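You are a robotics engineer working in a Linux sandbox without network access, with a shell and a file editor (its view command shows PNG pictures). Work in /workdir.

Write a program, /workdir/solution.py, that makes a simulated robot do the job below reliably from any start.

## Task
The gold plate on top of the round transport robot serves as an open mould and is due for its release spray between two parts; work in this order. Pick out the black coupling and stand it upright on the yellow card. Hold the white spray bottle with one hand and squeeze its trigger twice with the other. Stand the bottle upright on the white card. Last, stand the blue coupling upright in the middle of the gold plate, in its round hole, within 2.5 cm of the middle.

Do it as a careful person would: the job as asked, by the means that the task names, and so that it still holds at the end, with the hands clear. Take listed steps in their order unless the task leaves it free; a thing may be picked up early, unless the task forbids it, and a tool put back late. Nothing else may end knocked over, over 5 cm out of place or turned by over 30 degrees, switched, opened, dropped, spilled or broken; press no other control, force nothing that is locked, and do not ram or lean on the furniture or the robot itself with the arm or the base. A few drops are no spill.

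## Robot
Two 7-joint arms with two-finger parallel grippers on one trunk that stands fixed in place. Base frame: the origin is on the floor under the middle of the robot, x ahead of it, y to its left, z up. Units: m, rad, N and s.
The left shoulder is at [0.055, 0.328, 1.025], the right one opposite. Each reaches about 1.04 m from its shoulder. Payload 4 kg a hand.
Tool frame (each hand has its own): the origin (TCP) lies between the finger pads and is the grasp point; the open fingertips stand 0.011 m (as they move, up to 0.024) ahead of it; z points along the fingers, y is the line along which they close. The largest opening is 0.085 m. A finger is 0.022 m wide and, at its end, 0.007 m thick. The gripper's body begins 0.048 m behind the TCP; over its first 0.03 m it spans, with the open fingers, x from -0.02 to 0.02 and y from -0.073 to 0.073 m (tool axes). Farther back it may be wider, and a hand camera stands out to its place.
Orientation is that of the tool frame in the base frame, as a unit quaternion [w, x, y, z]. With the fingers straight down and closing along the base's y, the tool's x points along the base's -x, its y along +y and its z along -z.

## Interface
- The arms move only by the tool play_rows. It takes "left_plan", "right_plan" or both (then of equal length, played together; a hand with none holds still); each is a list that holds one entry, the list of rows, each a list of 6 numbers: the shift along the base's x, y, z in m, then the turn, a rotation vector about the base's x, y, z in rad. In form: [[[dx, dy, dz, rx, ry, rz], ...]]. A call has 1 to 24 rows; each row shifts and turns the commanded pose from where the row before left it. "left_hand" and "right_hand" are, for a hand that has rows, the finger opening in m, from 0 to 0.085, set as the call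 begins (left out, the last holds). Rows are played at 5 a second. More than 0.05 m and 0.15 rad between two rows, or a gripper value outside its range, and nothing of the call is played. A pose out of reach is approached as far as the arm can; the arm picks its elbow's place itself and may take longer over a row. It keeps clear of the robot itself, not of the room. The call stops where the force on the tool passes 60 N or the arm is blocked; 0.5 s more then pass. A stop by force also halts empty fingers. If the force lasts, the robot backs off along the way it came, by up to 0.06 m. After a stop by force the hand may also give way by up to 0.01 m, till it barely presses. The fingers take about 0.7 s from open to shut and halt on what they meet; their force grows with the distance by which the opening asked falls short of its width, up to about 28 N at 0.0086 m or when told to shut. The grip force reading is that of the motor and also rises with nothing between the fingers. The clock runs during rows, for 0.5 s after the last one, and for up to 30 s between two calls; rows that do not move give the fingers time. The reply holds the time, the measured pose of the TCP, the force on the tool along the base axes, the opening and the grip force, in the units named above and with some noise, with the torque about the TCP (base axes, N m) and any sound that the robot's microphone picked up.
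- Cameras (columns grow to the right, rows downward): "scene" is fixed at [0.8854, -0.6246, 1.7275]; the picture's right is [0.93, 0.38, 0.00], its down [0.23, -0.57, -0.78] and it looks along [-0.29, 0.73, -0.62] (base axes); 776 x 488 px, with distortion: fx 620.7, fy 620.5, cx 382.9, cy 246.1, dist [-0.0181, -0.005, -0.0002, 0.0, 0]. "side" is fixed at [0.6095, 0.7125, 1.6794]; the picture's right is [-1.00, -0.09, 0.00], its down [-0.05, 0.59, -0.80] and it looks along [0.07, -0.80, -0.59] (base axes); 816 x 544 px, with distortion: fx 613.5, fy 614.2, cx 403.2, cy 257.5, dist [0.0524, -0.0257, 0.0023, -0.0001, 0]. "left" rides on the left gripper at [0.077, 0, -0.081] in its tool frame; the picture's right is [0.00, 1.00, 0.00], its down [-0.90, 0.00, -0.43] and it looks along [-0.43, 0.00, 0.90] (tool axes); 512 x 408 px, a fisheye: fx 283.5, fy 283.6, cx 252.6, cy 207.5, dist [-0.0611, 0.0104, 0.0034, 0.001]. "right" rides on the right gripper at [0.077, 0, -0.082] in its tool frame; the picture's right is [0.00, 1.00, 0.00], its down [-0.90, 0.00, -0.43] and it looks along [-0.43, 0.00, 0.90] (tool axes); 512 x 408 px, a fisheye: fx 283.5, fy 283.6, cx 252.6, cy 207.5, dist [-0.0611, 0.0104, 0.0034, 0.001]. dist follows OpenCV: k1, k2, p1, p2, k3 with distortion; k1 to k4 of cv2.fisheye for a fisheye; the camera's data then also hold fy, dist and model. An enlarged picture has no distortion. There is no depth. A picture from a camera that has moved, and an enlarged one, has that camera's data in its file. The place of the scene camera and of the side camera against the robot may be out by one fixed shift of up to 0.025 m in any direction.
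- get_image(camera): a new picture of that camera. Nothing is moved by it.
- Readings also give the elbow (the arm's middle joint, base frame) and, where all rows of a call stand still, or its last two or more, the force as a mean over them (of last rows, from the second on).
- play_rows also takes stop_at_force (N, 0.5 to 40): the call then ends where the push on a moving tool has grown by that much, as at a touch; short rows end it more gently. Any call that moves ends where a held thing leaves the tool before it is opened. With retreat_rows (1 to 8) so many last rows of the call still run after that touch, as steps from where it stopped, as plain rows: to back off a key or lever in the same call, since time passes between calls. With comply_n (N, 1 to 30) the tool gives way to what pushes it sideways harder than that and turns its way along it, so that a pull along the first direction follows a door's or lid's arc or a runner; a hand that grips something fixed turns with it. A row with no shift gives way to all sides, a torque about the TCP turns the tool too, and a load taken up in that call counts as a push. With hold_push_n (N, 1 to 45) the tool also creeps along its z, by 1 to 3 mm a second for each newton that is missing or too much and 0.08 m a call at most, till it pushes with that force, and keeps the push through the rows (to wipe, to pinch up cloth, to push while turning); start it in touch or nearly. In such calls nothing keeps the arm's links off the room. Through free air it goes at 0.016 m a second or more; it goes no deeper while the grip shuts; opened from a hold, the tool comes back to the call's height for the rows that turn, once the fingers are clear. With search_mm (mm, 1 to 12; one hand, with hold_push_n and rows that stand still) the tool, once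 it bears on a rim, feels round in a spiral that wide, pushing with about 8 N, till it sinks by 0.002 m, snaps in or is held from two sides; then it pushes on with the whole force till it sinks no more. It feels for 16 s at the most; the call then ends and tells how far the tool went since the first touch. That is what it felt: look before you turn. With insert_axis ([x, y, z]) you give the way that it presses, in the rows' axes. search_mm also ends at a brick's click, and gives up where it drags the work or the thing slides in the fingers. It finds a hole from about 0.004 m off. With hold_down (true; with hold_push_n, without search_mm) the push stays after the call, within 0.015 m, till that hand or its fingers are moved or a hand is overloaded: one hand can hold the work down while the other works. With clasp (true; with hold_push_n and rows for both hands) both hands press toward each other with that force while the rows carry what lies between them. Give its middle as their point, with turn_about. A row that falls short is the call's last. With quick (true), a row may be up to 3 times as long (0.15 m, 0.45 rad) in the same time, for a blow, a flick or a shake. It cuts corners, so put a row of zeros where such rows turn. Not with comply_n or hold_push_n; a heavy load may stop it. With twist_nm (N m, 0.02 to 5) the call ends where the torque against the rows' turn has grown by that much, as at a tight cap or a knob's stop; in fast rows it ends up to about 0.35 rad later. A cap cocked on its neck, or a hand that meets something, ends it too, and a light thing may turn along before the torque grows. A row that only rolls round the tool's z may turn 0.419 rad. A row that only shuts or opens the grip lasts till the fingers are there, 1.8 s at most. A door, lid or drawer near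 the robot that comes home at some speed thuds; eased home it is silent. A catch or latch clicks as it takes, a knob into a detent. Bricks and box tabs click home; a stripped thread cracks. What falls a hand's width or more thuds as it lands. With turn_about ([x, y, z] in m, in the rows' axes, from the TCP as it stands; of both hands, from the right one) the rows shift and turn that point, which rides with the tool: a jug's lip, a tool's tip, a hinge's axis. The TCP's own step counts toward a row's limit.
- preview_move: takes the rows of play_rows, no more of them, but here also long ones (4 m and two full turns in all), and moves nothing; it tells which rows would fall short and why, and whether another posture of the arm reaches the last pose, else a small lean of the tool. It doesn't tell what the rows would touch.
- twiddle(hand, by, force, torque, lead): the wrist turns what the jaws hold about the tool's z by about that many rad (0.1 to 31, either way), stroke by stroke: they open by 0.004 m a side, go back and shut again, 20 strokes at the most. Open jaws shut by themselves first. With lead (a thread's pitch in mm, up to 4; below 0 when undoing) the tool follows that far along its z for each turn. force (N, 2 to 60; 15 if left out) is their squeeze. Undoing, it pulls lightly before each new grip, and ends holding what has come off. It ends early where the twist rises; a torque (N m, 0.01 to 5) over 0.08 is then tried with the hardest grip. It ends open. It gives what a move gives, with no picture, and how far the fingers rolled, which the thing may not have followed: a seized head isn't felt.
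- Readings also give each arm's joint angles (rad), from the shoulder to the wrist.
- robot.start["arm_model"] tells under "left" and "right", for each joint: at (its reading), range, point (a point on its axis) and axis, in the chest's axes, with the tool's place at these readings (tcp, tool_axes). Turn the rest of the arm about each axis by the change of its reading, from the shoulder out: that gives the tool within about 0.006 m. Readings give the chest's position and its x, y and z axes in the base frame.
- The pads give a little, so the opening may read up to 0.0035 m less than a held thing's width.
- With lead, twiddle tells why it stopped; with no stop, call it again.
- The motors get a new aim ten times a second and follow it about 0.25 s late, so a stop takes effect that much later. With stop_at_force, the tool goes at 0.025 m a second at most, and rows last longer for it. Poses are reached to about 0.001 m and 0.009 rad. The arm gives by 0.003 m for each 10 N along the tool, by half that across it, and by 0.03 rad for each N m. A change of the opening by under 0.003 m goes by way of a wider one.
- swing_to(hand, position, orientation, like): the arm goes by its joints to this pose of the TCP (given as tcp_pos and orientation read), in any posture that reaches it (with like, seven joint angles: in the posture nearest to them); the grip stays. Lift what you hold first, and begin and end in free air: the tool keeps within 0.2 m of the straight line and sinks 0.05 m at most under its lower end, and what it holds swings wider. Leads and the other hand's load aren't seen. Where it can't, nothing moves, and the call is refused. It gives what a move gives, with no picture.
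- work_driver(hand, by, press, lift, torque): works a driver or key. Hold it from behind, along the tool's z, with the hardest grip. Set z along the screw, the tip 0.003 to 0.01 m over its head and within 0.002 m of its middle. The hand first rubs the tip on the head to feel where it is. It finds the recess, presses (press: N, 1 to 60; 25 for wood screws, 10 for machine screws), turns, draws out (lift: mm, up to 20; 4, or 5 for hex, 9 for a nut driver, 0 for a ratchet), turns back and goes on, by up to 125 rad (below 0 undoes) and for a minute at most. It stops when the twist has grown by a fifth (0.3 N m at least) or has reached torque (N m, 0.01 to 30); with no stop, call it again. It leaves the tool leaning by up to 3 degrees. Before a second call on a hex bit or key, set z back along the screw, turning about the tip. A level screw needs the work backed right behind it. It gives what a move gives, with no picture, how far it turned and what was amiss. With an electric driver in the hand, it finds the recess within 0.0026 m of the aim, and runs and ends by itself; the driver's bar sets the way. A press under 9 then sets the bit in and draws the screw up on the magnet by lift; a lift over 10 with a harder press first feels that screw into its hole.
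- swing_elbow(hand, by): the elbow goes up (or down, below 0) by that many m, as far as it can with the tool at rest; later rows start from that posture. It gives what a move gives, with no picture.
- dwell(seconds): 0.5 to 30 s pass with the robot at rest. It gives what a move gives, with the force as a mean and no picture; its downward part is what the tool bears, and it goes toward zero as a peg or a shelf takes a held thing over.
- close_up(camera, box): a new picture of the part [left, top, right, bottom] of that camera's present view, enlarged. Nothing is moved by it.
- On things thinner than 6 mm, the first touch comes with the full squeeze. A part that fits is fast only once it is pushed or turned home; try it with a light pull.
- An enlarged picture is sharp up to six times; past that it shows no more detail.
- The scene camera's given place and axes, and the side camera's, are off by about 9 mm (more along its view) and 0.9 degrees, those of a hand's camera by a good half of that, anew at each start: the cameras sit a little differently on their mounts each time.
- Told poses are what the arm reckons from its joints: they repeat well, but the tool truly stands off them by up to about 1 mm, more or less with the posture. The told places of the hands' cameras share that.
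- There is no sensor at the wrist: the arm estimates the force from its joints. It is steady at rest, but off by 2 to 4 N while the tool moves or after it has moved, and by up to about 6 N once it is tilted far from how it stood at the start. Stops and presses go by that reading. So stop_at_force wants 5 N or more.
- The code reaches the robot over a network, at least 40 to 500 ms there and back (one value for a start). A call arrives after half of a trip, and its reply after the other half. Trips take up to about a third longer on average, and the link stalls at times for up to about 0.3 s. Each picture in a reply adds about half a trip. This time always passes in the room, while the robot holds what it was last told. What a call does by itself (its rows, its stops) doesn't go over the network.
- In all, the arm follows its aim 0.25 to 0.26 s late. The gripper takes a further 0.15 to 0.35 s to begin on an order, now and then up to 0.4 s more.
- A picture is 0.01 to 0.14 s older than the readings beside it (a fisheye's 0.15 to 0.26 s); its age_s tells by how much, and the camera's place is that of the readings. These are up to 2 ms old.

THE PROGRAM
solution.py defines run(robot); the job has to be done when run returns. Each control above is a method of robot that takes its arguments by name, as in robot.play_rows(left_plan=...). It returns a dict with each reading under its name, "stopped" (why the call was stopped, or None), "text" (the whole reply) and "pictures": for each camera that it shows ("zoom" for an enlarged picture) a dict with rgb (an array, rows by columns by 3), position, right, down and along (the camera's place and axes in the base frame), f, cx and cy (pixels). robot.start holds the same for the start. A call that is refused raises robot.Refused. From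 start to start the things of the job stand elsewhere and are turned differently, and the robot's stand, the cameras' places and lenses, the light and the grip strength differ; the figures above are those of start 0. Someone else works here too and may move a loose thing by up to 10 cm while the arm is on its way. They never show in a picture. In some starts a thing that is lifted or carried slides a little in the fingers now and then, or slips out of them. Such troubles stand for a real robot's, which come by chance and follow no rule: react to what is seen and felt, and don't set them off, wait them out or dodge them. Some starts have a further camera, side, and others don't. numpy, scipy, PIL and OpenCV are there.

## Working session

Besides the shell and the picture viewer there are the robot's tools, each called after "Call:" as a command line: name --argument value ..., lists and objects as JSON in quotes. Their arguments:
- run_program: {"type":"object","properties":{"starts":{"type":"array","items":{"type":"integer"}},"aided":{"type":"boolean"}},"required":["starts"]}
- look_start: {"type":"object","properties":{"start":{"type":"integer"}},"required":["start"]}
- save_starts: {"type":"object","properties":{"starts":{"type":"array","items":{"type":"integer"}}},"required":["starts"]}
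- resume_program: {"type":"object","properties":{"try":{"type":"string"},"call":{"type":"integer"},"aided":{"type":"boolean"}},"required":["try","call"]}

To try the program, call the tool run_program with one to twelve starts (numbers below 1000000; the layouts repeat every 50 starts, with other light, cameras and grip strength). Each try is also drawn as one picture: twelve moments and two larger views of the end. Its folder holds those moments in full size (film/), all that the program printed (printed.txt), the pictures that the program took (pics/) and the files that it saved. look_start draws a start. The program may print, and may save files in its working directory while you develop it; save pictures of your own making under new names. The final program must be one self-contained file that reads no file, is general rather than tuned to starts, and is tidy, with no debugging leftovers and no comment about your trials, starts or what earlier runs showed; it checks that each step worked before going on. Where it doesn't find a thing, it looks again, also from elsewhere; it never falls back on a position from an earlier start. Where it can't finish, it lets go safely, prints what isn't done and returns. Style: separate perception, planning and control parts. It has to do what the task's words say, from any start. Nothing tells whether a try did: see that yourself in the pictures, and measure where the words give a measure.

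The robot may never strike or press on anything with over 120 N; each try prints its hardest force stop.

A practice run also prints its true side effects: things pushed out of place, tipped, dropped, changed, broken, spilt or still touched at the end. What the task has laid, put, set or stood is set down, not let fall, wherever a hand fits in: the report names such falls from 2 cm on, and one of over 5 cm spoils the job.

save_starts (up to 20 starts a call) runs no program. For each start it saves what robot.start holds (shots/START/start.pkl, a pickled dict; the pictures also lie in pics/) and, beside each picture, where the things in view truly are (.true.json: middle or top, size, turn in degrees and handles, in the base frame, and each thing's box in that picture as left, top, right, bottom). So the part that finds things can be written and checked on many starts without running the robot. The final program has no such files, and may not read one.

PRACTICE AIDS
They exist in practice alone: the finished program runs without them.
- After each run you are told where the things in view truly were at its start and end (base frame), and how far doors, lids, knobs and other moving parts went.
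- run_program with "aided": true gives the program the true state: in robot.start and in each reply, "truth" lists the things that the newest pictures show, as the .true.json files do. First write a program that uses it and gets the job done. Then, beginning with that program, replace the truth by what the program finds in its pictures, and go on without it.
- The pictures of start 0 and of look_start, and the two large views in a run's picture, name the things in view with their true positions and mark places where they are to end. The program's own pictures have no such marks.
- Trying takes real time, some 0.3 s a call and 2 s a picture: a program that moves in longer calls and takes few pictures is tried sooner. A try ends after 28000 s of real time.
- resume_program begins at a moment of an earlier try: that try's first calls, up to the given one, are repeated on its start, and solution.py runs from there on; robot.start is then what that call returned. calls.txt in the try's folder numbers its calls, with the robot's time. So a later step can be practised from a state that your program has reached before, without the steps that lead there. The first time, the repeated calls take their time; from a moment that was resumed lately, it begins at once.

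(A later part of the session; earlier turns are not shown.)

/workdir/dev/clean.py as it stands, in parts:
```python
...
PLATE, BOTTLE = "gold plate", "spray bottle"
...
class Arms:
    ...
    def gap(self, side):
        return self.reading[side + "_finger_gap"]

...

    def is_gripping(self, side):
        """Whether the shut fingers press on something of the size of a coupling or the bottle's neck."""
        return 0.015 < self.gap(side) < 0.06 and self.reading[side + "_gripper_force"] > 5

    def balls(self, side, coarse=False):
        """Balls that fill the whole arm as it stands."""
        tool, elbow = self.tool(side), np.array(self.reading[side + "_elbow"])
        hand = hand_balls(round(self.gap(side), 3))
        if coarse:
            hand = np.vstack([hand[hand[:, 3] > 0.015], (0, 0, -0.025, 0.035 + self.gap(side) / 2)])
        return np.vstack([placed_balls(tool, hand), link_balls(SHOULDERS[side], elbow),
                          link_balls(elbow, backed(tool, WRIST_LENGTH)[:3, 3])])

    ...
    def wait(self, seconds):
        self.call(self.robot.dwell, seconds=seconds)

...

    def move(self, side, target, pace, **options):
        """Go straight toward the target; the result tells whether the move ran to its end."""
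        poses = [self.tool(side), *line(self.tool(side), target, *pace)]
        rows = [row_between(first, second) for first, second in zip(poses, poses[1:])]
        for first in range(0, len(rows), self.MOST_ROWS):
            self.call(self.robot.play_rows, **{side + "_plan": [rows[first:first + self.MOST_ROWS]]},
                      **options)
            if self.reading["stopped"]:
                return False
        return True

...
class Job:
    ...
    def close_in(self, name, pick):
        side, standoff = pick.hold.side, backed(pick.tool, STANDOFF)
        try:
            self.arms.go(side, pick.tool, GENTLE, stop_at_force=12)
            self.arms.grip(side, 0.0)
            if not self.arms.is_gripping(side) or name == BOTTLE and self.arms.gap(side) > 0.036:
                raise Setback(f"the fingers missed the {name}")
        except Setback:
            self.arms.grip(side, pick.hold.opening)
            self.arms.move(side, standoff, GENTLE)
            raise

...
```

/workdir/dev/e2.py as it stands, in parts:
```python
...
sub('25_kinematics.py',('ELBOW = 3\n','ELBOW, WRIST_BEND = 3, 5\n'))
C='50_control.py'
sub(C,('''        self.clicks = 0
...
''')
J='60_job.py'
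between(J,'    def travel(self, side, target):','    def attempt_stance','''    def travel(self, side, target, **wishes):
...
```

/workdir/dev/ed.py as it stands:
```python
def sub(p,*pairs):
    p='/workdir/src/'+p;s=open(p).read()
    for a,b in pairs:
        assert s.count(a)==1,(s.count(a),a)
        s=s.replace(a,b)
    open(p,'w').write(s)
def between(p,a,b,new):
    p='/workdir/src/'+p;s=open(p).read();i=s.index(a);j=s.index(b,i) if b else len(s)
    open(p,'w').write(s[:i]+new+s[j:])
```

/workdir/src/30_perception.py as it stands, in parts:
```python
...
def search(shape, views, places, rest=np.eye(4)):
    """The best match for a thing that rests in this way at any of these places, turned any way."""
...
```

Call:
run_program --starts '[201,252,304,355,406,458,509,560,611,663,714,772]'

```text
start 201: the program ran to its end; ended at 351 s after 201 calls; force stops 0; side effects: none; picture: runs/033_start201/film.png
truly, at the start (base frame, m): black coupling middle [0.754, 0.02, 1.075], turned -45.0 degrees; index card middle [0.535, 0.187, 1.041], turned 146.0 degrees; spray bottle middle [0.655, -0.139, 1.175], turned 123.0 degrees; spray bottle trigger middle [0.676, -0.169, 1.265], turned to -0.0 degrees (shut 0.0, open 20.0); index card middle [0.523, -0.078, 1.041], turned -96.0 degrees; blue coupling middle [0.659, 0.334, 1.067], turned -171.0 degrees; large tool plate middle [0.75, 0.028, 1.07], turned -65.0 degrees
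truly, at the end (base frame, m): black coupling middle [0.535, 0.186, 1.07], turned -50.0 degrees; index card middle [0.535, 0.187, 1.041], turned 146.0 degrees; spray bottle middle [0.522, -0.087, 1.177], turned -145.0 degrees; spray bottle trigger middle [0.552, -0.066, 1.267], turned to -0.0 degrees (shut 0.0, open 20.0); index card middle [0.523, -0.078, 1.041], turned -96.0 degrees; blue coupling middle [0.753, 0.02, 1.075], turned -156.0 degrees; large tool plate middle [0.75, 0.028, 1.07], turned -65.0 degrees
truly, parts that move: spray bottle trigger turns from 0 (shut) to 20 (open) degrees: -0 at the start, -0 to 19.3 on the way, -0 at the end; transport robot stop button slides from 0 (shut) to 8 (open) mm: 0 at the start, 0 to 0 on the way, 0 at the end
undone [] regrasps 1 clicks 2 pics 78 cpu52

start 252: the program ran to its end; ended at 384 s after 183 calls; force stops 0; side effects: none; picture: runs/033_start252/film.png
truly, at the start (base frame, m): black coupling middle [0.774, 0.071, 1.075], turned -45.0 degrees; index card middle [0.573, 0.148, 1.041], turned 45.0 degrees; spray bottle middle [0.717, -0.163, 1.175], turned -90.0 degrees; spray bottle trigger middle [0.717, -0.126, 1.265], turned to -0.0 degrees (shut 0.0, open 20.0); index card middle [0.569, -0.108, 1.041], turned 39.0 degrees; blue coupling middle [0.701, 0.247, 1.067], turned -45.0 degrees; large tool plate middle [0.77, 0.079, 1.07], turned -65.0 degrees
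truly, at the end (base frame, m): black coupling middle [0.574, 0.148, 1.07], turned -50.0 degrees; index card middle [0.573, 0.148, 1.041], turned 45.0 degrees; spray bottle middle [0.571, -0.111, 1.177], turned -155.0 degrees; spray bottle trigger middle [0.604, -0.095, 1.267], turned to -0.0 degrees (shut 0.0, open 20.0); index card middle [0.569, -0.108, 1.041], turned 39.0 degrees; blue coupling middle [0.774, 0.072, 1.075], turned -10.0 degrees; large tool plate middle [0.77, 0.079, 1.07], turned -65.0 degrees
truly, parts that move: spray bottle trigger turns from 0 (shut) to 20 (open) degrees: -0 at the start, -0 to 19.5 on the way, -0 at the end; transport robot power switch turns from 0 (shut) to 90 (open) degrees: 90 at the start, 90 to 90 on the way, 90 at the end
undone [] regrasps 0 clicks 2 pics 70 cpu56

start 304: the program ran to its end; ended at 250 s after 153 calls; force stops 0; side effects: none; picture: runs/033_start304/film.png
truly, at the start (base frame, m): black coupling middle [0.771, 0.182, 1.075], turned -45.0 degrees; index card middle [0.574, 0.051, 1.041], turned -67.0 degrees; spray bottle middle [0.691, -0.263, 1.175], turned 88.0 degrees; spray bottle trigger middle [0.69, -0.299, 1.265], turned to -0.0 degrees (shut 0.0, open 20.0); index card middle [0.55, -0.161, 1.041], turned -74.0 degrees; blue coupling middle [0.651, 0.335, 1.067], turned -66.0 degrees; large tool plate middle [0.767, 0.191, 1.07], turned -65.0 degrees
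truly, at the end (base frame, m): black coupling middle [0.573, 0.05, 1.07], turned -51.0 degrees; index card middle [0.574, 0.051, 1.041], turned -67.0 degrees; spray bottle middle [0.557, -0.169, 1.177], turned 109.0 degrees; spray bottle trigger middle [0.569, -0.203, 1.267], turned to -0.0 degrees (shut 0.0, open 20.0); index card middle [0.55, -0.161, 1.041], turned -74.0 degrees; blue coupling middle [0.771, 0.182, 1.075], turned -31.0 degrees; large tool plate middle [0.767, 0.191, 1.07], turned -65.0 degrees
truly, parts that move: spray bottle trigger turns from 0 (shut) to 20 (open) degrees: -0 at the start, -0 to 20 on the way, -0 at the end; transport robot stop button slides from 0 (shut) to 8 (open) mm: 0 at the start, 0 to 0 on the way, 0 at the end; transport robot power switch turns from 0 (shut) to 90 (open) degrees: 90 at the start, 90 to 90 on the way, 90 at the end
undone [] regrasps 0 clicks 2 pics 57 cpu44

start 355: the program ran to its end; ended at 409 s after 202 calls; force stops 0; side effects: none; picture: runs/033_start355/film.png
truly, at the start (base frame, m): black coupling middle [0.724, 0.065, 1.075], turned -45.0 degrees; index card middle [0.477, 0.007, 1.041], turned 46.0 degrees; spray bottle middle [0.822, -0.195, 1.175], turned -52.0 degrees; spray bottle trigger middle [0.799, -0.166, 1.265], turned to -0.0 degrees (shut 0.0, open 20.0); index card middle [0.61, -0.081, 1.041], turned -43.0 degrees; blue coupling middle [0.742, 0.291, 1.067], turned -29.0 degrees; large tool plate middle [0.72, 0.074, 1.07], turned -65.0 degrees
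truly, at the end (base frame, m): black coupling middle [0.477, 0.007, 1.07], turned -58.0 degrees; index card middle [0.477, 0.007, 1.041], turned 46.0 degrees; spray bottle middle [0.615, -0.081, 1.177], turned 138.0 degrees; spray bottle trigger middle [0.643, -0.105, 1.267], turned to -0.0 degrees (shut 0.0, open 20.0); index card middle [0.61, -0.081, 1.041], turned -43.0 degrees; blue coupling middle [0.724, 0.066, 1.075], turned -15.0 degrees; large tool plate middle [0.72, 0.074, 1.07], turned -65.0 degrees
truly, parts that move: spray bottle trigger turns from 0 (shut) to 20 (open) degrees: -0 at the start, -0 to 20 on the way, -0 at the end; transport robot power switch turns from 0 (shut) to 90 (open) degrees: 90 at the start, 90 to 90 on the way, 90 at the end
undone [] regrasps 0 clicks 2 pics 77 cpu50

start 406: the program ran to its end; ended at 347 s after 202 calls; force stops 0; side effects: none; picture: runs/033_start406/film.png
truly, at the start (base frame, m): black coupling middle [0.789, 0.13, 1.075], turned -45.0 degrees; index card middle [0.506, 0.056, 1.041], turned -102.0 degrees; spray bottle middle [0.712, -0.195, 1.175], turned 7.0 degrees; spray bottle trigger middle [0.675, -0.2, 1.265], turned to -0.0 degrees (shut 0.0, open 20.0); index card middle [0.569, -0.119, 1.041], turned 174.0 degrees; blue coupling middle [0.669, 0.269, 1.067], turned -21.0 degrees; large tool plate middle [0.785, 0.139, 1.07], turned -65.0 degrees
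truly, at the end (base frame, m): black coupling middle [0.505, 0.057, 1.07], turned -47.0 degrees; index card middle [0.506, 0.056, 1.041], turned -102.0 degrees; spray bottle middle [0.566, -0.123, 1.177], turned -167.0 degrees; spray bottle trigger middle [0.601, -0.115, 1.267], turned to -0.0 degrees (shut 0.0, open 20.0); index card middle [0.569, -0.119, 1.041], turned 174.0 degrees; blue coupling middle [0.788, 0.131, 1.075], turned -1.0 degrees; large tool plate middle [0.785, 0.139, 1.07], turned -65.0 degrees
truly, parts that move: spray bottle trigger turns from 0 (shut) to 20 (open) degrees: -0 at the start, -0 to 20 on the way, -0 at the end
Setback: the fingers missed the blue coupling.
undone [] regrasps 0 clicks 2 pics 75 cpu54

start 458: the program ran to its end; ended at 447 s after 224 calls; force stops 0; side effects: none; picture: runs/033_start458/film.png
truly, at the start (base frame, m): black coupling middle [0.703, 0.071, 1.075], turned -45.0 degrees; index card middle [0.424, 0.117, 1.041], turned 76.0 degrees; spray bottle middle [0.672, -0.237, 1.175], turned 93.0 degrees; spray bottle trigger middle [0.674, -0.274, 1.265], turned to -0.0 degrees (shut 0.0, open 20.0); index card middle [0.567, -0.112, 1.041], turned -93.0 degrees; blue coupling middle [0.653, 0.291, 1.067], turned 120.0 degrees; large tool plate middle [0.699, 0.079, 1.07], turned -65.0 degrees
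truly, at the end (base frame, m): black coupling middle [0.424, 0.119, 1.07], turned -59.0 degrees; index card middle [0.424, 0.117, 1.041], turned 76.0 degrees; spray bottle middle [0.571, -0.117, 1.177], turned 116.0 degrees; spray bottle trigger middle [0.587, -0.149, 1.267], turned to -0.0 degrees (shut 0.0, open 20.0); index card middle [0.567, -0.112, 1.041], turned -93.0 degrees; blue coupling middle [0.704, 0.071, 1.075], turned 81.0 degrees; large tool plate middle [0.699, 0.079, 1.07], turned -65.0 degrees
truly, parts that move: spray bottle trigger turns from 0 (shut) to 20 (open) degrees: -0 at the start, -0 to 19.4 on the way, -0 at the end; transport robot stop button slides from 0 (shut) to 8 (open) mm: 0 at the start, 0 to 0 on the way, 0 at the end
Setback: the blue coupling slipped out of the fingers.
Setback: the fingers missed the blue coupling.
undone [] regrasps 0 clicks 2 pics 84 cpu79

start 509: the program ran to its end; ended at 247 s after 141 calls; force stops 0; side effects: none; picture: runs/033_start509/film.png
truly, at the start (base frame, m): black coupling middle [0.616, -0.012, 1.075], turned 0.0 degrees; index card middle [0.42, -0.099, 1.041], turned 90.0 degrees; spray bottle middle [0.874, -0.194, 1.175], turned 142.0 degrees; spray bottle trigger middle [0.903, -0.216, 1.265], turned to -0.0 degrees (shut 0.0, open 20.0); index card middle [0.493, -0.227, 1.041], turned 0.0 degrees; blue coupling middle [0.48, 0.211, 1.067], turned 64.0 degrees; large tool plate middle [0.607, -0.009, 1.07], turned -20.0 degrees; load booking button middle [0.387, 0.276, 0.835], slid to -0.0 (shut 0.0, open 0.004); transport robot power switch middle [0.438, 0.327, 0.835], turned to 90.0 degrees (shut 0.0, open 90.0)
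truly, at the end (base frame, m): black coupling middle [0.42, -0.099, 1.07], turned 0.0 degrees; index card middle [0.42, -0.099, 1.041], turned 90.0 degrees; spray bottle middle [0.493, -0.236, 1.177], turned -163.0 degrees; spray bottle trigger middle [0.528, -0.225, 1.267], turned to -0.0 degrees (shut 0.0, open 20.0); index card middle [0.493, -0.227, 1.041], turned 0.0 degrees; blue coupling middle [0.618, -0.011, 1.075], turned 24.0 degrees; large tool plate middle [0.607, -0.009, 1.07], turned -20.0 degrees
truly, parts that move: spray bottle trigger turns from 0 (shut) to 20 (open) degrees: -0 at the start, -0 to 18.4 on the way, -0 at the end; load booking button slides from 0 (shut) to 4 (open) mm: -0 at the start, -0 to -0 on the way, -0 at the end; transport robot power switch turns from 0 (shut) to 90 (open) degrees: 90 at the start, 90 to 90 on the way, 90 at the end
undone [] regrasps 0 clicks 2 pics 54 cpu50

start 560: the program ran to its end; ended at 722 s after 343 calls; force stops 0; side effects: spray tipped; spray on the floor; spray was dropped, not set down; picture: runs/033_start560/film.png
truly, at the start (base frame, m): black coupling middle [0.612, 0.023, 1.075], turned -45.0 degrees; index card middle [0.412, 0.1, 1.041], turned 45.0 degrees; spray bottle middle [0.756, -0.152, 1.175], turned -16.0 degrees; spray bottle trigger middle [0.72, -0.142, 1.265], turned to -0.0 degrees (shut 0.0, open 20.0); index card middle [0.454, -0.154, 1.041], turned -45.0 degrees; blue coupling middle [0.706, 0.286, 1.067], turned 106.0 degrees; large tool plate middle [0.608, 0.032, 1.07], turned -65.0 degrees; load booking button middle [0.681, 0.417, 0.835], slid to -0.0 (shut 0.0, open 0.004)
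truly, at the end (base frame, m): black coupling middle [0.411, 0.101, 1.07], turned -56.0 degrees; index card middle [0.412, 0.1, 1.041], turned 45.0 degrees; spray bottle middle [0.443, -0.399, 0.027], turned 45.0 degrees; spray bottle trigger middle [0.481, -0.489, 0.025], turned to -0.0 degrees (shut 0.0, open 20.0); index card middle [0.454, -0.154, 1.041], turned -45.0 degrees; blue coupling middle [0.706, 0.286, 1.067], turned 106.0 degrees; large tool plate middle [0.608, 0.032, 1.07], turned -65.0 degrees
truly, parts that move: spray bottle trigger turns from 0 (shut) to 20 (open) degrees: -0 at the start, -0 to -0 on the way, -0 at the end; load booking button slides from 0 (shut) to 4 (open) mm: -0 at the start, -0 to -0 on the way, -0 at the end
Setback: the spray bottle slipped out of the fingers.
Setback: the spray bottle is no longer where it was.
Setback: the spray bottle can't be found.
Setback: the spray bottle can't be found.
Setback: the spray bottle can't be found.
Setback: the spray bottle can't be found.
Setback: the spray bottle can't be found.
Setback: the spray bottle can't be found.
Setback: the spray bottle can't be found.
Setback: the spray bottle can't be found.
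undone ['squeeze the trigger twice', 'stand the spray bottle on the white card', 'stand the blue coupling on the gold plate'] regrasps 0 clicks 0 pics 129 cpu104

start 611: the program ran to its end; ended at 337 s after 189 calls; force stops 0; side effects: none; picture: runs/033_start611/film.png
truly, at the start (base frame, m): black coupling middle [0.648, -0.011, 1.075], turned -45.0 degrees; index card middle [0.405, -0.018, 1.041], turned 137.0 degrees; spray bottle middle [0.721, -0.311, 1.175], turned -25.0 degrees; spray bottle trigger middle [0.688, -0.296, 1.265], turned to -0.0 degrees (shut 0.0, open 20.0); index card middle [0.496, -0.173, 1.041], turned -84.0 degrees; blue coupling middle [0.523, 0.133, 1.067], turned 61.0 degrees; large tool plate middle [0.644, -0.003, 1.07], turned -65.0 degrees
truly, at the end (base frame, m): black coupling middle [0.406, -0.018, 1.07], turned -18.0 degrees; index card middle [0.405, -0.018, 1.041], turned 137.0 degrees; spray bottle middle [0.495, -0.173, 1.177], turned -146.0 degrees; spray bottle trigger middle [0.526, -0.153, 1.267], turned to -0.0 degrees (shut 0.0, open 20.0); index card middle [0.496, -0.173, 1.041], turned -84.0 degrees; blue coupling middle [0.648, -0.012, 1.075], turned 37.0 degrees; large tool plate middle [0.644, -0.003, 1.07], turned -65.0 degrees
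truly, parts that move: spray bottle trigger turns from 0 (shut) to 20 (open) degrees: -0 at the start, -0 to 19.2 on the way, -0 at the end; transport robot stop button slides from 0 (shut) to 8 (open) mm: 0 at the start, 0 to 0 on the way, 0 at the end; load booking button slides from 0 (shut) to 4 (open) mm: -0 at the start, -0 to -0 on the way, -0 at the end; transport robot power switch turns from 0 (shut) to 90 (open) degrees: 90 at the start, 90 to 90 on the way, 90 at the end
undone [] regrasps 0 clicks 2 pics 70 cpu56

start 663: the program ran to its end; ended at 379 s after 196 calls; force stops 0; side effects: none; picture: runs/033_start663/film.png
truly, at the start (base frame, m): black coupling middle [0.717, 0.058, 1.075], turned -45.0 degrees; index card middle [0.405, 0.032, 1.041], turned 144.0 degrees; spray bottle middle [0.817, -0.119, 1.175], turned -105.0 degrees; spray bottle trigger middle [0.827, -0.083, 1.265], turned to -0.0 degrees (shut 0.0, open 20.0); index card middle [0.551, -0.235, 1.041], turned -93.0 degrees; blue coupling middle [0.593, 0.21, 1.067], turned -121.0 degrees; large tool plate middle [0.713, 0.067, 1.07], turned -65.0 degrees
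truly, at the end (base frame, m): black coupling middle [0.404, 0.032, 1.07], turned -71.0 degrees; index card middle [0.405, 0.032, 1.041], turned 143.0 degrees; spray bottle middle [0.559, -0.244, 1.177], turned 104.0 degrees; spray bottle trigger middle [0.568, -0.28, 1.267], turned to -0.0 degrees (shut 0.0, open 20.0); index card middle [0.551, -0.235, 1.041], turned -93.0 degrees; blue coupling middle [0.717, 0.057, 1.075], turned -85.0 degrees; large tool plate middle [0.713, 0.067, 1.07], turned -65.0 degrees
truly, parts that move: spray bottle trigger turns from 0 (shut) to 20 (open) degrees: -0 at the start, -0 to 20 on the way, -0 at the end; transport robot power switch turns from 0 (shut) to 90 (open) degrees: 90 at the start, 90 to 90 on the way, 90 at the end; transport robot stop button slides from 0 (shut) to 8 (open) mm: 0 at the start, 0 to 0 on the way, 0 at the end
undone [] regrasps 0 clicks 2 pics 74 cpu61

start 714: the program ran to its end; ended at 392 s after 228 calls; force stops 0; side effects: none; picture: runs/033_start714/film.png
truly, at the start (base frame, m): black coupling middle [0.586, 0.047, 1.075], turned 0.0 degrees; index card middle [0.389, -0.04, 1.041], turned 90.0 degrees; spray bottle middle [0.919, -0.062, 1.175], turned -73.0 degrees; spray bottle trigger middle [0.909, -0.027, 1.265], turned to -0.0 degrees (shut 0.0, open 20.0); index card middle [0.543, -0.2, 1.041], turned 142.0 degrees; blue coupling middle [0.48, 0.227, 1.067], turned -86.0 degrees; large tool plate middle [0.577, 0.05, 1.07], turned -20.0 degrees; load booking button middle [0.387, 0.276, 0.835], slid to -0.0 (shut 0.0, open 0.004); transport robot power switch middle [0.438, 0.327, 0.835], turned to 90.0 degrees (shut 0.0, open 90.0)
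truly, at the end (base frame, m): black coupling middle [0.389, -0.04, 1.07], turned 0.0 degrees; index card middle [0.389, -0.04, 1.041], turned 90.0 degrees; spray bottle middle [0.547, -0.205, 1.177], turned 120.0 degrees; spray bottle trigger middle [0.565, -0.237, 1.267], turned to -0.0 degrees (shut 0.0, open 20.0); index card middle [0.543, -0.2, 1.041], turned 142.0 degrees; blue coupling middle [0.588, 0.048, 1.075], turned -136.0 degrees; large tool plate middle [0.577, 0.05, 1.07], turned -20.0 degrees
truly, parts that move: spray bottle trigger turns from 0 (shut) to 20 (open) degrees: -0 at the start, -0 to 19 on the way, -0 at the end; load booking button slides from 0 (shut) to 4 (open) mm: -0 at the start, -0 to -0 on the way, -0 at the end; transport robot power switch turns from 0 (shut) to 90 (open) degrees: 90 at the start, 90 to 90 on the way, 90 at the end; transport robot stop button slides from 0 (shut) to 8 (open) mm: 0 at the start, 0 to 0 on the way, 0 at the end
undone [] regrasps 0 clicks 2 pics 86 cpu61

start 772: the program ran to its end; ended at 337 s after 196 calls; force stops 0; side effects: none; picture: runs/033_start772/film.png
truly, at the start (base frame, m): black coupling middle [0.761, 0.013, 1.075], turned -45.0 degrees; index card middle [0.565, 0.127, 1.041], turned -118.0 degrees; spray bottle middle [0.76, -0.251, 1.175], turned -74.0 degrees; spray bottle trigger middle [0.75, -0.215, 1.265], turned to -0.0 degrees (shut 0.0, open 20.0); index card middle [0.604, -0.195, 1.041], turned -141.0 degrees; blue coupling middle [0.672, 0.216, 1.067], turned -38.0 degrees; large tool plate middle [0.757, 0.021, 1.07], turned -65.0 degrees
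truly, at the end (base frame, m): black coupling middle [0.565, 0.127, 1.07], turned -43.0 degrees; index card middle [0.565, 0.127, 1.041], turned -118.0 degrees; spray bottle middle [0.605, -0.188, 1.177], turned -163.0 degrees; spray bottle trigger middle [0.64, -0.177, 1.267], turned to -0.0 degrees (shut 0.0, open 20.0); index card middle [0.604, -0.195, 1.041], turned -141.0 degrees; blue coupling middle [0.76, 0.014, 1.075], turned -4.0 degrees; large tool plate middle [0.757, 0.021, 1.07], turned -65.0 degrees
truly, parts that move: spray bottle trigger turns from 0 (shut) to 20 (open) degrees: -0 at the start, -0 to 20 on the way, -0 at the end; transport robot stop button slides from 0 (shut) to 8 (open) mm: 0 at the start, 0 to 0 on the way, 0 at the end; load booking button slides from 0 (shut) to 4 (open) mm: -0 at the start, -0 to -0 on the way, -0 at the end; transport robot power switch turns from 0 (shut) to 90 (open) degrees: 90 at the start, 90 to 90 on the way, 90 at the end
undone [] regrasps 0 clicks 2 pics 76 cpu56
```

```bash
cd /workdir && grep -v "^      " runs/033_start560/log.txt | awk '/SETBACK/{c++} c<2' | sed -n '/pick spray/,$p' | cut -c1-210 | tr -s ' ' | tail -60
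```

```text
[ 162.6] grip right 0.041 [ 0.686 -0.123 1.228] gap0.0412 f0.0 F[-0.7, -1.0, 0.8] q[ 0.8 0.8 0. 1. -1.6 -1.6 1.3] 
[ 163.7] look#9 pics[24, 25, 26] 0.9s missing[]
[ 166.3] at right [ 0.685 -0.125 1.228] gap0.0412 f0.1 F[-0.9, 0.2, 0.9] q[ 0.8 0.8 0. 1.1 -1.6 -1.6 1.3] 
[ 167.4] look#10 pics[27, 28, 29] 0.7s missing[]
[ 170.9] at right [ 0.631 -0.066 1.229] gap0.0412 f0.1 F[-0.3, -1.5, 0.6] q[ 0.9 0.8 -0. 1. -1.6 -1.8 1.3] 
[ 170.9] route right [[0.56, -0.13, 1.35], [0.6, -0.34, 1.42], [0.35, -0.34, 1.43]] 0.6s
[ 173.8] sw right [ 0.561 -0.135 1.35 ] gap0.0412 f0.0 F[-1.5, 0.3, -0.1] q[ 0.9 0.2 -0. 1.4 -1.7 -1.5 1.6] dq0.04
[ 179.9] sw right [ 0.6 -0.34 1.42] gap0.0412 f0.0 F[-1.4, -0.5, 1.3] q[-1. -0.3 -0.7 1.8 -1.8 0.3 1.7] dq0.04
[ 184.8] sw right [ 0.35 -0.34 1.43] gap0.0412 f0.1 F[-0.9, 0.4, 0.5] q[-0.3 -0.3 0.4 1.2 -0.8 1.8 1. ] dq0.02
[ 185.9] look#11 pics[30, 31, 32, 33] 1.0s missing[]
[ 185.9] pick spray bottle right [ 0.683 -0.141 1.233] h81 dip-0 x1.0 grip[-11. -8. 193.] c1.0 | park - 0.2s
[ 189.5] grip right 0.07 [ 0.35 -0.34 1.43] gap0.0699 f0.1 F[-0.6, 0.1, 0.2] q[-0.3 -0.3 0.4 1.2 -0.8 1.8 1. ] 
[ 189.5] route right [[0.44, -0.09, 1.53], [0.6, -0.34, 1.42], [0.67, -0.22, 1.23]] 0.4s
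[ 191.9] sw right [ 0.439 -0.092 1.532] gap0.0699 f0.1 F[-0.8, 0.0, 0.4] q[-0. -0.1 0. 1. -1. 1.4 0.8] dq0.05
[ 199.8] sw right [ 0.6 -0.34 1.42] gap0.0699 f0.0 F[-0.9, -0.4, 0.4] q[-0.9 -0.2 -0.6 1.8 1.3 -0.3 -1.5] dq0.10
[ 204.1] sw right [ 0.67 -0.22 1.232] gap0.0699 f0.0 F[0.2, 0.4, 1.0] q[-0.5 0.8 -0.4 1.1 1.9 -1.5 -1.3] dq0.03
[ 205.3] look#12 pics[34, 35, 36] 0.9s missing[]
[ 205.3] pick spray bottle right [ 0.684 -0.142 1.233] h85 dip-0 x1.0 grip[-11. -8. 193.] c1.1 | park - 0.3s
[ 205.3] route right [[0.68, -0.22, 1.23]] 0.0s
[ 208.5] sw right [ 0.678 -0.221 1.233] gap0.0699 f0.1 F[-0.9, 0.2, 1.2] q[-0.5 0.9 -0.4 0.9 1.9 -1.6 -1.4] dq0.01
[ 212.3] at right [ 0.684 -0.142 1.232] gap0.0699 f0.0 F[-0.1, 1.0, 1.7] q[-0.4 0.8 -0.4 1. 1.9 -1.5 -1.3] 
[ 213.9] grip right 0.0 [ 0.684 -0.142 1.233] gap0.0304 f22.6 F[2.0, 0.5, 2.4] q[-0.4 0.8 -0.4 1. 1.9 -1.5 -1.3] 
[ 215.2] at right [ 0.684 -0.142 1.258] gap0.0304 f5.0 F[-0.1, 0.2, -6.1] q[-0.4 0.8 -0.4 1. 1.9 -1.5 -1.4] 
[ 215.2] !! SETBACK in check_loads the spray bottle slipped out of the fingers
[ 216.4] route right [[0.67, -0.27, 1.3], [0.35, -0.34, 1.43]] 0.3s
[ 218.8] sw right [ 0.672 -0.271 1.297] gap0.0296 f22.3 F[0.4, -0.5, -6.4] q[-0.5 0.9 -0.4 0.7 1.9 -1.8 -1.6] dq0.02
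[ 222.9] sw right [ 0.349 -0.34 1.431] gap0.0296 f22.8 F[0.5, 0.7, -8.5] q[-0.3 -0.3 0.4 1.2 2.3 -1.8 -2.1] dq0.04
[ 224.1] look#13 pics[37, 38] 2.3s missing['spray bottle']
[ 224.1] route left [[0.45, 0.08, 1.38]] 0.1s
[ 232.1] sw left [0.45 0.079 1.38 ] gap0.0435 f0.1 F[-3.6, -1.1, -1.8] q[ 0.8 -0.1 -0.1 1.2 0.5 1.3 -0.7] dq0.12
[ 233.2] look#14 pics[39, 40] 2.7s missing['spray bottle']
[ 233.2] route left [[0.35, 0.34, 1.43]] 0.0s
[ 241.6] sw left [0.35 0.34 1.43] gap0.0435 f0.0 F[0.5, -1.6, -0.7] q[ 0.2 -0.4 0.6 1.2 -0.6 1.6 0.8] dq0.01
[ 241.6] route right [[0.6, -0.34, 1.42], [0.45, -0.08, 1.38]] 0.1s
[ 247.9] sw right [ 0.599 -0.34 1.419] gap0.0296 f23.2 F[-2.2, -0.9, -6.5] q[-0.9 -0.3 -0.6 1.8 1.3 -0.3 -1.5] dq0.11
[ 250.4] sw-split right [ 0.6 -0.312 1.484] gap0.0296 f22.8 F[-1.1, -0.9, -7.3] q[-0.5 -0.2 -0.5 1.7 1.3 0.1 -1.4] dq0.12
[ 252.4] sw-split right [ 0.59 -0.264 1.485] gap0.0296 f23.5 F[-0.6, -0.8, -7.3] q[-0. -0.2 -0.3 1.5 0.9 0.5 -1.1] dq0.04
[ 252.4] sw-split right [ 0.59 -0.264 1.485] gap0.0296 f23.5 F[-0.6, -0.8, -7.3] q[-0. -0.2 -0.3 1.5 0.9 0.5 -1.1] dq0.04
[ 255.8] sw-split right [ 0.449 -0.08 1.381] gap0.0296 f23.2 F[-1.7, 0.1, -8.4] q[ 0.8 -0.1 -0.1 1.2 0.6 1.3 -0.7] dq0.09
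[ 255.8] sw right [ 0.449 -0.08 1.381] gap0.0296 f23.2 F[-1.7, 0.1, -8.4] q[ 0.8 -0.1 -0.1 1.2 0.6 1.3 -0.7] dq0.09
[ 256.9] look#15 pics[41, 42] 1.8s missing['gold plate']
[ 256.9] route right [[0.35, -0.34, 1.43]] 0.1s
[ 265.4] sw right [ 0.35 -0.339 1.43 ] gap0.0296 f22.6 F[-0.5, -0.1, -9.3] q[ 0.2 -0.4 0.6 1.2 -0.6 1.6 0.8] dq0.03
[ 265.4] route left [[0.58, 0.28, 1.36]] 0.0s
[ 269.3] sw left [0.58 0.28 1.36] gap0.0435 f0.0 F[-1.5, -1.7, -1.0] q[-0.7 0.4 -0.6 0.8 -0.6 1.6 1. ] dq0.02
[ 270.4] look#16 pics[43, 44] 2.3s missing['spray bottle']
[ 270.4] route left [[0.35, 0.34, 1.43]] 0.0s
[ 276.7] sw left [0.35 0.34 1.43] gap0.0435 f0.0 F[-2.5, 0.4, -1.2] q[-0.3 -0.3 0.4 1.2 -0.8 1.8 1. ] dq0.01
[ 276.7] route right [[0.58, -0.28, 1.36]] 0.0s
[ 280.8] sw right [ 0.581 -0.28 1.36 ] gap0.0296 f22.4 F[-0.5, 1.0, -7.9] q[-0.7 0.4 -0.6 0.8 -0.6 1.6 1. ] dq0.02
[ 281.9] look#17 pics[45, 46] 2.1s missing[]
[ 281.9] route right [[0.35, -0.34, 1.43]] 0.0s
[ 288.1] sw right [ 0.35 -0.34 1.43] gap0.0296 f22.9 F[0.5, 0.1, -8.3] q[-0.3 -0.3 0.4 1.2 -0.8 1.8 1. ] dq0.01
[ 288.1] pick spray bottle right [ 0.534 -0.224 1.233] h-75 dip-0 x1.0 grip[-11. -8. 193.] c3.5 | park - 0.2s
[ 290.3] grip right 0.07 [ 0.35 -0.34 1.43] gap0.0709 f0.1 F[-1.0, 0.5, -0.1] q[-0.3 -0.3 0.4 1.2 -0.8 1.8 1. ] : thud, thud, thud
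[ 290.3] route right [[0.6, -0.34, 1.42], [0.43, -0.24, 1.53], [0.51, -0.15, 1.23]] 0.5s
[ 295.7] sw right [ 0.6 -0.34 1.42] gap0.0709 f0.0 F[-0.2, 0.3, 1.2] q[-1. -0.3 -0.7 1.8 -1.8 0.4 1.7] dq0.03
[ 302.4] sw right [ 0.432 -0.243 1.531] gap0.0709 f0.1 F[1.0, -0.8, 0.6] q[ 1.1 -0.1 -0. 1. -1.9 -1.7 2.3] dq0.04
[ 306.0] sw right [ 0.514 -0.146 1.233] gap0.0709 f0.1 F[-1.2, -1.8, 1.3] q[ 1.2 0.9 0.8 1. -2.2 -1.9 1.4] dq0.07
[ 307.1] look#18 pics[47, 48, 49] 2.4s missing['spray bottle']
```

View /workdir/runs/033_start560/film.png

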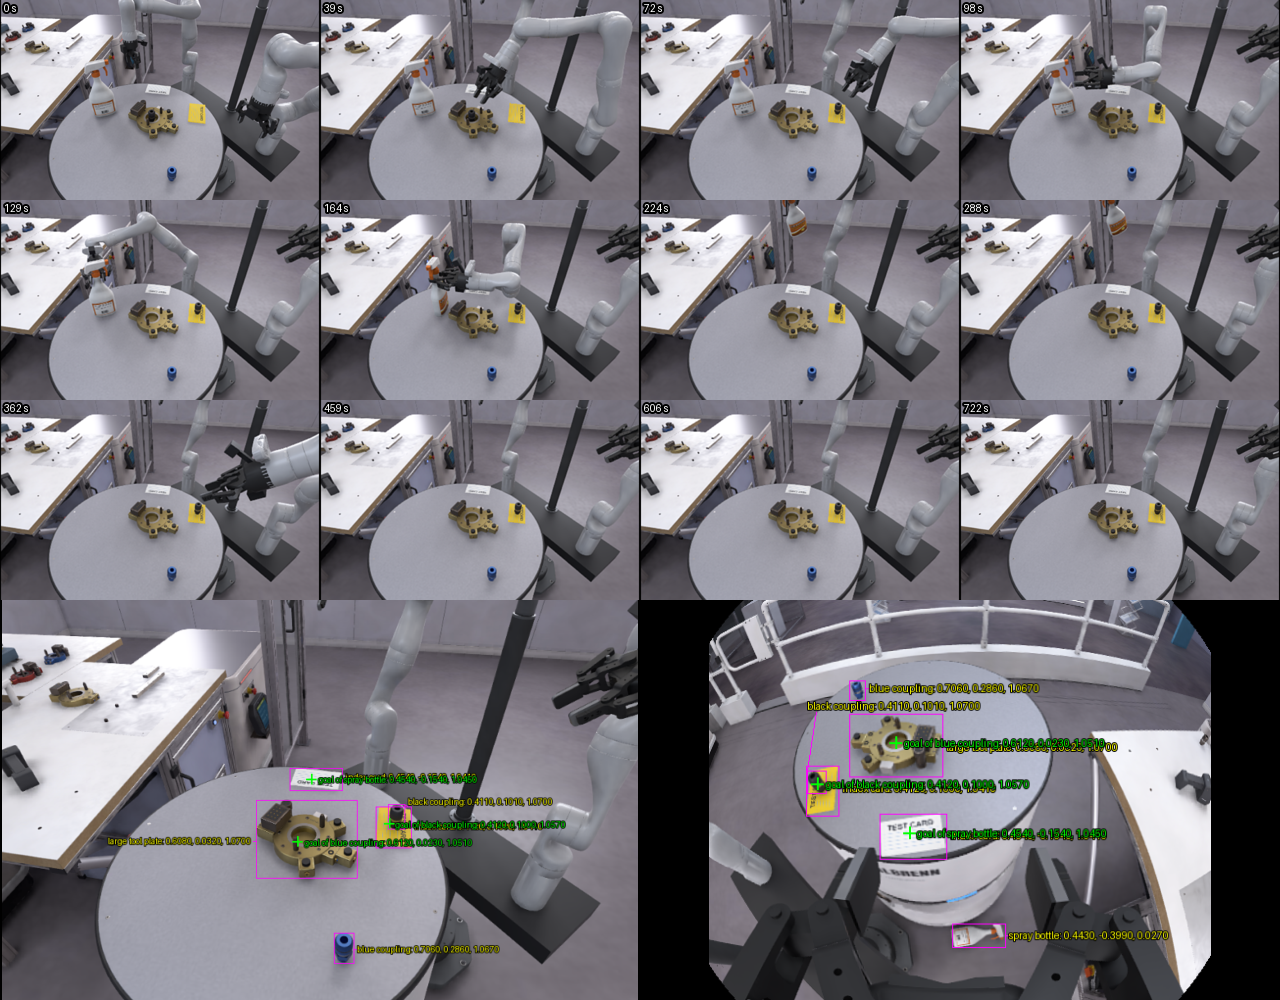

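```bash
cd /workdir && for d in runs/033_start406 runs/033_start458 runs/031_* runs/030_*; do grep -v "^      " $d/log.txt | grep -B1 -E "SETBACK.*(missed|slipped|left the)" | grep -v '^--' | sed -E 's/ F\[.*q\[[^]]*\]//' | tr -s ' ' | cut -c1-170 | sed "s#^#$(basename $d) #"; done
```

```text
033_start406 [ 291.9] grip left 0.043 [0.669 0.268 1.091] gap0.0429 f0.1 
033_start406 [ 293.9] !! SETBACK in grasp the fingers missed the blue coupling
033_start458 [ 296.5] sw left [0.652 0.291 1.187] gap0.0 f13.2 dq0.00
033_start458 [ 296.5] !! SETBACK in check_loads the blue coupling slipped out of the fingers
033_start458 [ 392.1] grip left 0.043 [0.693 0.316 1.091] gap0.0437 f0.1 
033_start458 [ 394.2] !! SETBACK in grasp the fingers missed the blue coupling
031_start21 [ 243.2] route left [[0.47, 0.05, 1.2], [0.62, 0.0, 1.14]] 0.3s
031_start21 [ 245.5] !! SETBACK in swing the left arm did not arrive: stopped (left hand): the held thing left the tool; the commanded pose is now the measured one
031_start21 [ 338.7] at left [0.503 0.203 1.087] gap0.017 f1.5 
031_start21 [ 338.7] !! SETBACK in check_loads the blue coupling slipped out of the fingers
031_start24 [ 401.5] route left [[0.65, 0.13, 1.33], [0.76, 0.01, 1.14]] 0.4s
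031_start24 [ 405.6] !! SETBACK in swing the left arm did not arrive: stopped (left hand): the held thing left the tool; the commanded pose is now the measured one
031_start24 [ 467.9] route left [[0.52, 0.07, 1.09]] 0.0s
031_start24 [ 472.5] !! SETBACK in swing the left arm did not arrive: stopped (left hand): the held thing left the tool; the commanded pose is now the measured one
031_start24 [ 643.4] route right [[0.69, 0.03, 1.34], [0.76, 0.01, 1.14]] 0.9s
031_start24 [ 647.2] !! SETBACK in swing the right arm did not arrive: stopped (right hand): the held thing left the tool; the commanded pose is now the measured one
031_start26 [ 53.3] at left [0.726 0.048 1.143] gap0.0 f30.0 
031_start26 [ 53.3] !! SETBACK in check_loads the black coupling slipped out of the fingers
031_start26 [ 394.3] sw left [0.571 0.214 1.33 ] gap0.0291 f38.8 dq0.01
031_start26 [ 397.4] !! SETBACK in swing the left arm did not arrive: stopped (left hand): the held thing left the tool; the commanded pose is now the measured one
031_start29 [ 42.6] at left [0.723 0.205 1.145] gap0.0 f11.7 
031_start29 [ 42.6] !! SETBACK in check_loads the black coupling slipped out of the fingers
030_start19 [ 195.7] at left [0.817 0.271 1.116] gap0.0165 f3.3 
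030_start19 [ 195.7] !! SETBACK in check_loads the blue coupling slipped out of the fingers
```

```bash
cd /workdir && python3 - <<'EOF'
import re,glob,collections
c=collections.Counter();ex=[]
for f in glob.glob('runs/0[23]*/log.txt'):
    for l in open(f):
        m=re.search(r'gap([\d.]+) f([\d.]+)',l)
        if m and .012<float(m[1])<.0335:
            v=float(m[2]);c[int(v//3)*3]+=1
            if v<15: ex.append((f[5:18],re.sub(r' +',' ',re.sub(r' q\[[^]]*\]','',l.strip()))[:150]))
print(sorted(c.items()))
for e in ex[-25:]: print(*e)
EOF
```

```text
[(0, 3), (3, 3), (18, 161), (21, 294), (24, 325), (27, 365), (30, 99), (33, 227), (36, 374), (39, 61), (42, 267), (45, 16)]
029_start3/lo [ 44.7] sw left [0.79 0.129 1.144] gap0.0283 f0.0 F[0.5, -1.3, -2.3] dq0.03
029_start3/lo [ 275.1] at left [0.782 0.124 1.144] gap0.0296 f0.1 F[-0.2, -4.0, -0.3]
033_start560/ [ 215.2] at right [ 0.684 -0.142 1.258] gap0.0304 f5.0 F[-0.1, 0.2, -6.1]
030_start19/l [ 195.7] at left [0.817 0.271 1.116] gap0.0165 f3.3 F[1.7, 2.0, 2.3]
023_start5/lo [ 164.4] at right [ 0.765 -0.194 1.253] gap0.0297 f3.5 F[1.3, -2.9, -9.9]
031_start21/l [ 338.7] at left [0.503 0.203 1.087] gap0.017 f1.5 F[0.9, 1.4, -2.1]
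```

```bash
cd /workdir && for d in runs/033_start406 runs/033_start458; do grep -B14 -A22 -E "SETBACK.*(missed)" $d/log.txt | grep -vE "^      (spray|gold|black|yellow|white)" | sed -E 's/ q\[[^]]*\]//' | tr -s ' ' | cut -c1-170; echo; done; grep -v "^      " runs/029_start3/log.txt | grep -A3 -E "^\[ *(44.7|275.1)\]" | sed -E 's/ q\[[^]]*\]//' | tr -s ' ' | cut -c1-170;  grep -v "^      " runs/023_start5/log.txt | grep -A3 -E "^\[ *(164.4)\]" | sed -E 's/ q\[[^]]*\]//' | tr -s ' ' | cut -c1-170
```

```text
 blue coupling [0.668 0.268 1.04 ] a0.77 seen34 
[ 281.2] examine blue coupling [0.669 0.269 1.04 ] axis[0. 0. 1.] 1.2s
[ 281.2] pick blue coupling left [0.669 0.269 1.091] h-30 dip35 x0.8 grip[ 0. 0. 51.] c1.6 | park - 0.8s
[ 281.2] route left [[0.61, 0.3, 1.14]] 0.0s
[ 285.4] at left [0.612 0.302 1.137] gap0.0437 f0.1 F[-2.8, 0.4, 0.6] 
[ 285.4] sw left [0.612 0.302 1.137] gap0.0437 f0.1 F[-2.8, 0.4, 0.6] dq0.04
[ 289.2] at left [0.669 0.268 1.09 ] gap0.0433 f0.0 F[-2.9, 2.2, -0.2] 
[ 290.6] grip left 0.0 [0.669 0.268 1.09 ] gap0.0 f25.9 F[-2.3, 2.0, 0.5] 
[ 291.9] grip left 0.043 [0.669 0.268 1.091] gap0.0429 f0.1 F[-2.6, 2.1, 0.3] 
[ 293.9] !! SETBACK in grasp the fingers missed the blue coupling
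[ 293.9] route left [[0.35, 0.34, 1.43]] 0.0s
[ 297.8] sw left [0.35 0.34 1.43] gap0.0429 f0.0 F[-3.3, 1.1, 0.9] dq0.01
[ 298.9] look#26 pics[64, 65] 0.7s missing[]
 blue coupling [0.758 0.307 1.04 ] a0.62 seen17 
[ 298.9] pick blue coupling left [0.758 0.307 1.091] h-20 dip35 x0.8 grip[ 0. 0. 51.] c2.0 | park - 0.7s
[ 301.3] grip left 0.043 [0.35 0.34 1.43] gap0.0429 f0.1 F[-3.4, 2.0, 1.3] 
[ 301.3] route left [[0.7, 0.33, 1.14]] 0.0s
[ 305.7] sw left [0.697 0.33 1.136] gap0.0429 f0.1 F[-2.6, 0.2, 1.7] dq0.02
[ 306.8] look#27 pics[66, 67, 68] 0.8s missing[]
 blue coupling [0.758 0.307 1.04 ] a0.75 seen34 
[ 306.8] examine blue coupling [0.758 0.307 1.04 ] axis[0. 0. 1.] 0.8s
[ 306.8] pick blue coupling left [0.758 0.307 1.091] h-20 dip35 x0.8 grip[ 0. 0. 51.] c1.8 | park - 0.7s

 blue coupling [0.693 0.315 1.04 ] a0.77 seen32 
[ 380.0] examine blue coupling [0.693 0.316 1.04 ] axis[0. 0. 1.] 0.8s
[ 380.0] pick blue coupling left [0.693 0.316 1.091] h-20 dip50 x0.6 grip[ 0. 0. 51.] c1.3 | park - 0.7s
[ 380.0] route left [[0.65, 0.33, 1.15]] 0.0s
[ 384.5] at left [0.645 0.333 1.152] gap0.0428 f0.0 F[0.5, 1.5, -0.6] 
[ 384.5] sw left [0.645 0.333 1.152] gap0.0428 f0.0 F[0.5, 1.5, -0.6] dq0.01
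[ 388.5] at left [0.693 0.316 1.091] gap0.0428 f0.1 F[0.2, 1.7, -1.4] 
[ 390.5] grip left 0.0 [0.693 0.316 1.091] gap0.0 f32.4 F[-1.0, 0.9, -2.6] 
[ 392.1] grip left 0.043 [0.693 0.316 1.091] gap0.0437 f0.1 F[-1.2, 0.7, -2.6] 
[ 394.2] !! SETBACK in grasp the fingers missed the blue coupling
[ 394.2] route left [[0.35, 0.34, 1.43]] 0.0s
[ 397.5] sw left [0.35 0.34 1.43] gap0.0437 f0.0 F[-0.6, 2.8, -2.6] dq0.01
[ 398.7] look#34 pics[73, 74] 0.5s missing[]
 blue coupling [0.623 0.319 1.04 ] a0.69 seen17 
[ 398.7] pick blue coupling left [0.623 0.319 1.091] h-20 dip50 x0.6 grip[ 0. 0. 51.] c1.5 | park - 0.8s
[ 401.7] grip left 0.043 [0.35 0.34 1.43] gap0.0437 f0.0 F[-1.7, 3.0, -2.7] 
[ 401.7] route left [[0.57, 0.34, 1.15]] 0.0s
[ 404.9] sw left [0.575 0.337 1.152] gap0.0437 f0.1 F[-0.6, 1.2, -1.6] dq0.13
[ 406.1] look#35 pics[75, 76, 77] 0.5s missing[]
 blue coupling [0.622 0.319 1.04 ] a0.77 seen33 
[ 406.1] examine blue coupling [0.622 0.319 1.04 ] axis[0. 0. 1.] 0.5s
[ 406.1] pick blue coupling left [0.622 0.319 1.091] h-20 dip50 x0.6 grip[ 0. 0. 51.] c1.3 | park - 0.7s

[ 44.7] sw left [0.79 0.129 1.144] gap0.0283 f0.0 F[0.5, -1.3, -2.3] dq0.03
[ 44.7] !! SETBACK in check_loads the black coupling slipped out of the fingers
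[ 45.9] route left [[0.35, 0.34, 1.43]] 0.0s
[ 51.8] sw left [0.35 0.34 1.43] gap0.0 f22.9 F[-0.7, -1.9, -0.7] dq0.02
[ 53.0] look#3 pics[8, 9] 0.5s missing[]
--
[ 275.1] at left [0.782 0.124 1.144] gap0.0296 f0.1 F[-0.2, -4.0, -0.3] 
[ 275.1] !! SETBACK in check_loads the black coupling slipped out of the fingers
[ 276.3] route left [[0.35, 0.34, 1.43]] 0.0s
[ 282.1] sw left [0.35 0.34 1.43] gap0.0 f30.2 F[-0.2, -2.6, -1.7] dq0.01
[ 283.3] look#30 pics[56, 57] 0.6s missing[]
[ 164.4] at right [ 0.765 -0.194 1.253] gap0.0297 f3.5 F[1.3, -2.9, -9.9] 
[ 165.5] look#11 pics[31, 32, 33] 1.0s missing[]
[ 165.5] route right [[0.76, -0.18, 1.26]] 0.0s
[ 169.4] sw right [ 0.761 -0.183 1.265] gap0.0297 f21.7 F[2.7, -1.9, -9.8] dq0.01
```

```bash
cd /workdir && cat runs/0{2[0-9],3[0-9]}_*/log.txt | grep SETBACK | sed -E 's/^\[[^]]*\] !! SETBACK in [a-z_]+ //' | cut -c1-70 | sort | uniq -c | sort -rn | head -20; ls -d runs/0{2[0-9],3[0-9]}_* | wc -l; python3 - <<'EOF'
import re,glob,numpy as np
for f in sorted(glob.glob('/workdir/runs/0[23]*/log.txt')):
    last={};held={};prev=[];t=0
    for l in open(f):
        m=re.match(r' {6}(spray bottle|gold plate|blue coupling|black coupling|yellow card|white card) *(H?) +\[([^]]*)\] a([-\d.]+)',l)
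        if m:
            p=np.array(m[3].split(),float);n=m[1]
            if n in last and not m[2] and not held.get(n) and np.linalg.norm(p-last[n])>.025 and n=='spray bottle':
                print(f[14:27],n,round(np.linalg.norm(p-last[n]),3),'|',[x for x in prev[-4:-1]])
            last[n]=p;held[n]=m[2]
        elif l[0]=='[':
            prev.append(re.sub(r' +',' ',l)[9:32])
            if 'lower' in l: held={k:'H' for k in last}
EOF
```

```text
     29 the spray bottle can't be found
     16 no hand can get at the black coupling
      9 the black coupling slipped out of the fingers
      8 the left arm did not arrive: stopped (left hand): the held thing left 
      6 the spray bottle does not stand as it should on the white card
      6 the blue coupling slipped out of the fingers
      6 no hand can get at the blue coupling
      5 the black coupling can't be found
      5 a move was refused: it found no way there; nothing moved
      4 the fingers missed the blue coupling
      4 the black coupling came to bear too high
      2 the right arm did not arrive: stopped (right hand): the held thing lef
      2 the blue coupling does not stand as it should on the gold plate
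      1 the white card is no longer where it was
      1 the spray bottle slipped out of the fingers
      1 the spray bottle is no longer where it was
      1 the right arm did not arrive: stopped (right hand): the arm was blocke
      1 no room to set the black coupling down
65
025_start23/l spray bottle 0.147 | ['sw left [0.35 0.34 1.43', 'route right [[0.45, -0.', 'sw right [ 0.45 -0.08 1']
033_start560/ spray bottle 0.306 | ['sw-split right [ 0.59 -', 'sw-split right [ 0.449 ', 'sw right [ 0.449 -0.08 ']
033_start560/ spray bottle 0.222 | ['sw left [0.35 0.34 1.43', 'route right [[0.58, -0.', 'sw right [ 0.581 -0.28 ']
```

```bash
cd /workdir && cat > dev/e3.py <<'EOF'
from ed import *
between('50_control.py','    def is_gripping(self, side):','    def balls(self','')
sub('50_control.py',
('''    def move(self, side, target, pace, **options):
''','''    def is_gripping(self, side):
        """Whether fingers that were told to shut have something between them.

        The grip force alone does not tell; while it is low, the fingers are given time to close.
        """
        if self.reading[side + "_gripper_force"] < 12:
            self.wait(1.0)
        return self.gap(side) > 0.012

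    def move(self, side, target, pace, **options):
'''))
sub('60_job.py',
('''            if not self.arms.is_gripping(side) or name == BOTTLE and self.arms.gap(side) > 0.036:
''','''            widest = 0.036 if name == BOTTLE else 0.06
            if not self.arms.is_gripping(side) or self.arms.gap(side) > widest:
'''))
EOF
PYTHONPATH=dev python3 dev/e3.py && python3 dev/build.py spy && grep -n "is_gripping" dev/clean.py && sed -n 1,50p dev/mock.py | grep -n "gripper_force\|finger_gap" | cut -c1-200; timeout 500 python3 dev/mock.py 10 2>&1 | tail -3
```

```text
2128 lines
1548:    def is_gripping(self, side):
1684:            if not self.arms.is_gripping(side):
1717:            if all(self.arms.is_gripping(side) for side, _ in self.scene.held.values()):
1754:            if not self.arms.is_gripping(side) or self.arms.gap(side) > widest:
1994:            if not self.arms.is_gripping(side):
24:            r.update({h+'_tcp_pos':s.T[h][:3,3].copy(),h+'_orientation':[w,x,y,z],h+'_finger_gap':s.g[h],h+'_force':[0,0,0],h+'_gripper_force':20,h+'_elbow':s.C[h].place(s.q[h][None])[1][0,3],h+'_j
10 18s T228 sw30 sig0.065 lim0.18 tilt9 room20 elb1.30 bla:r15/50(3.6) >r35/50(0.2) spr:r-31/-0(2.3) >r75/-0(0.5) spr:r-52/-0(1.0) aimr73/0(3.7) miss11 d0.45 b45 >r73/0(2.1) blu:l-24/50(1.3) >l5/50(2.6)  
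```

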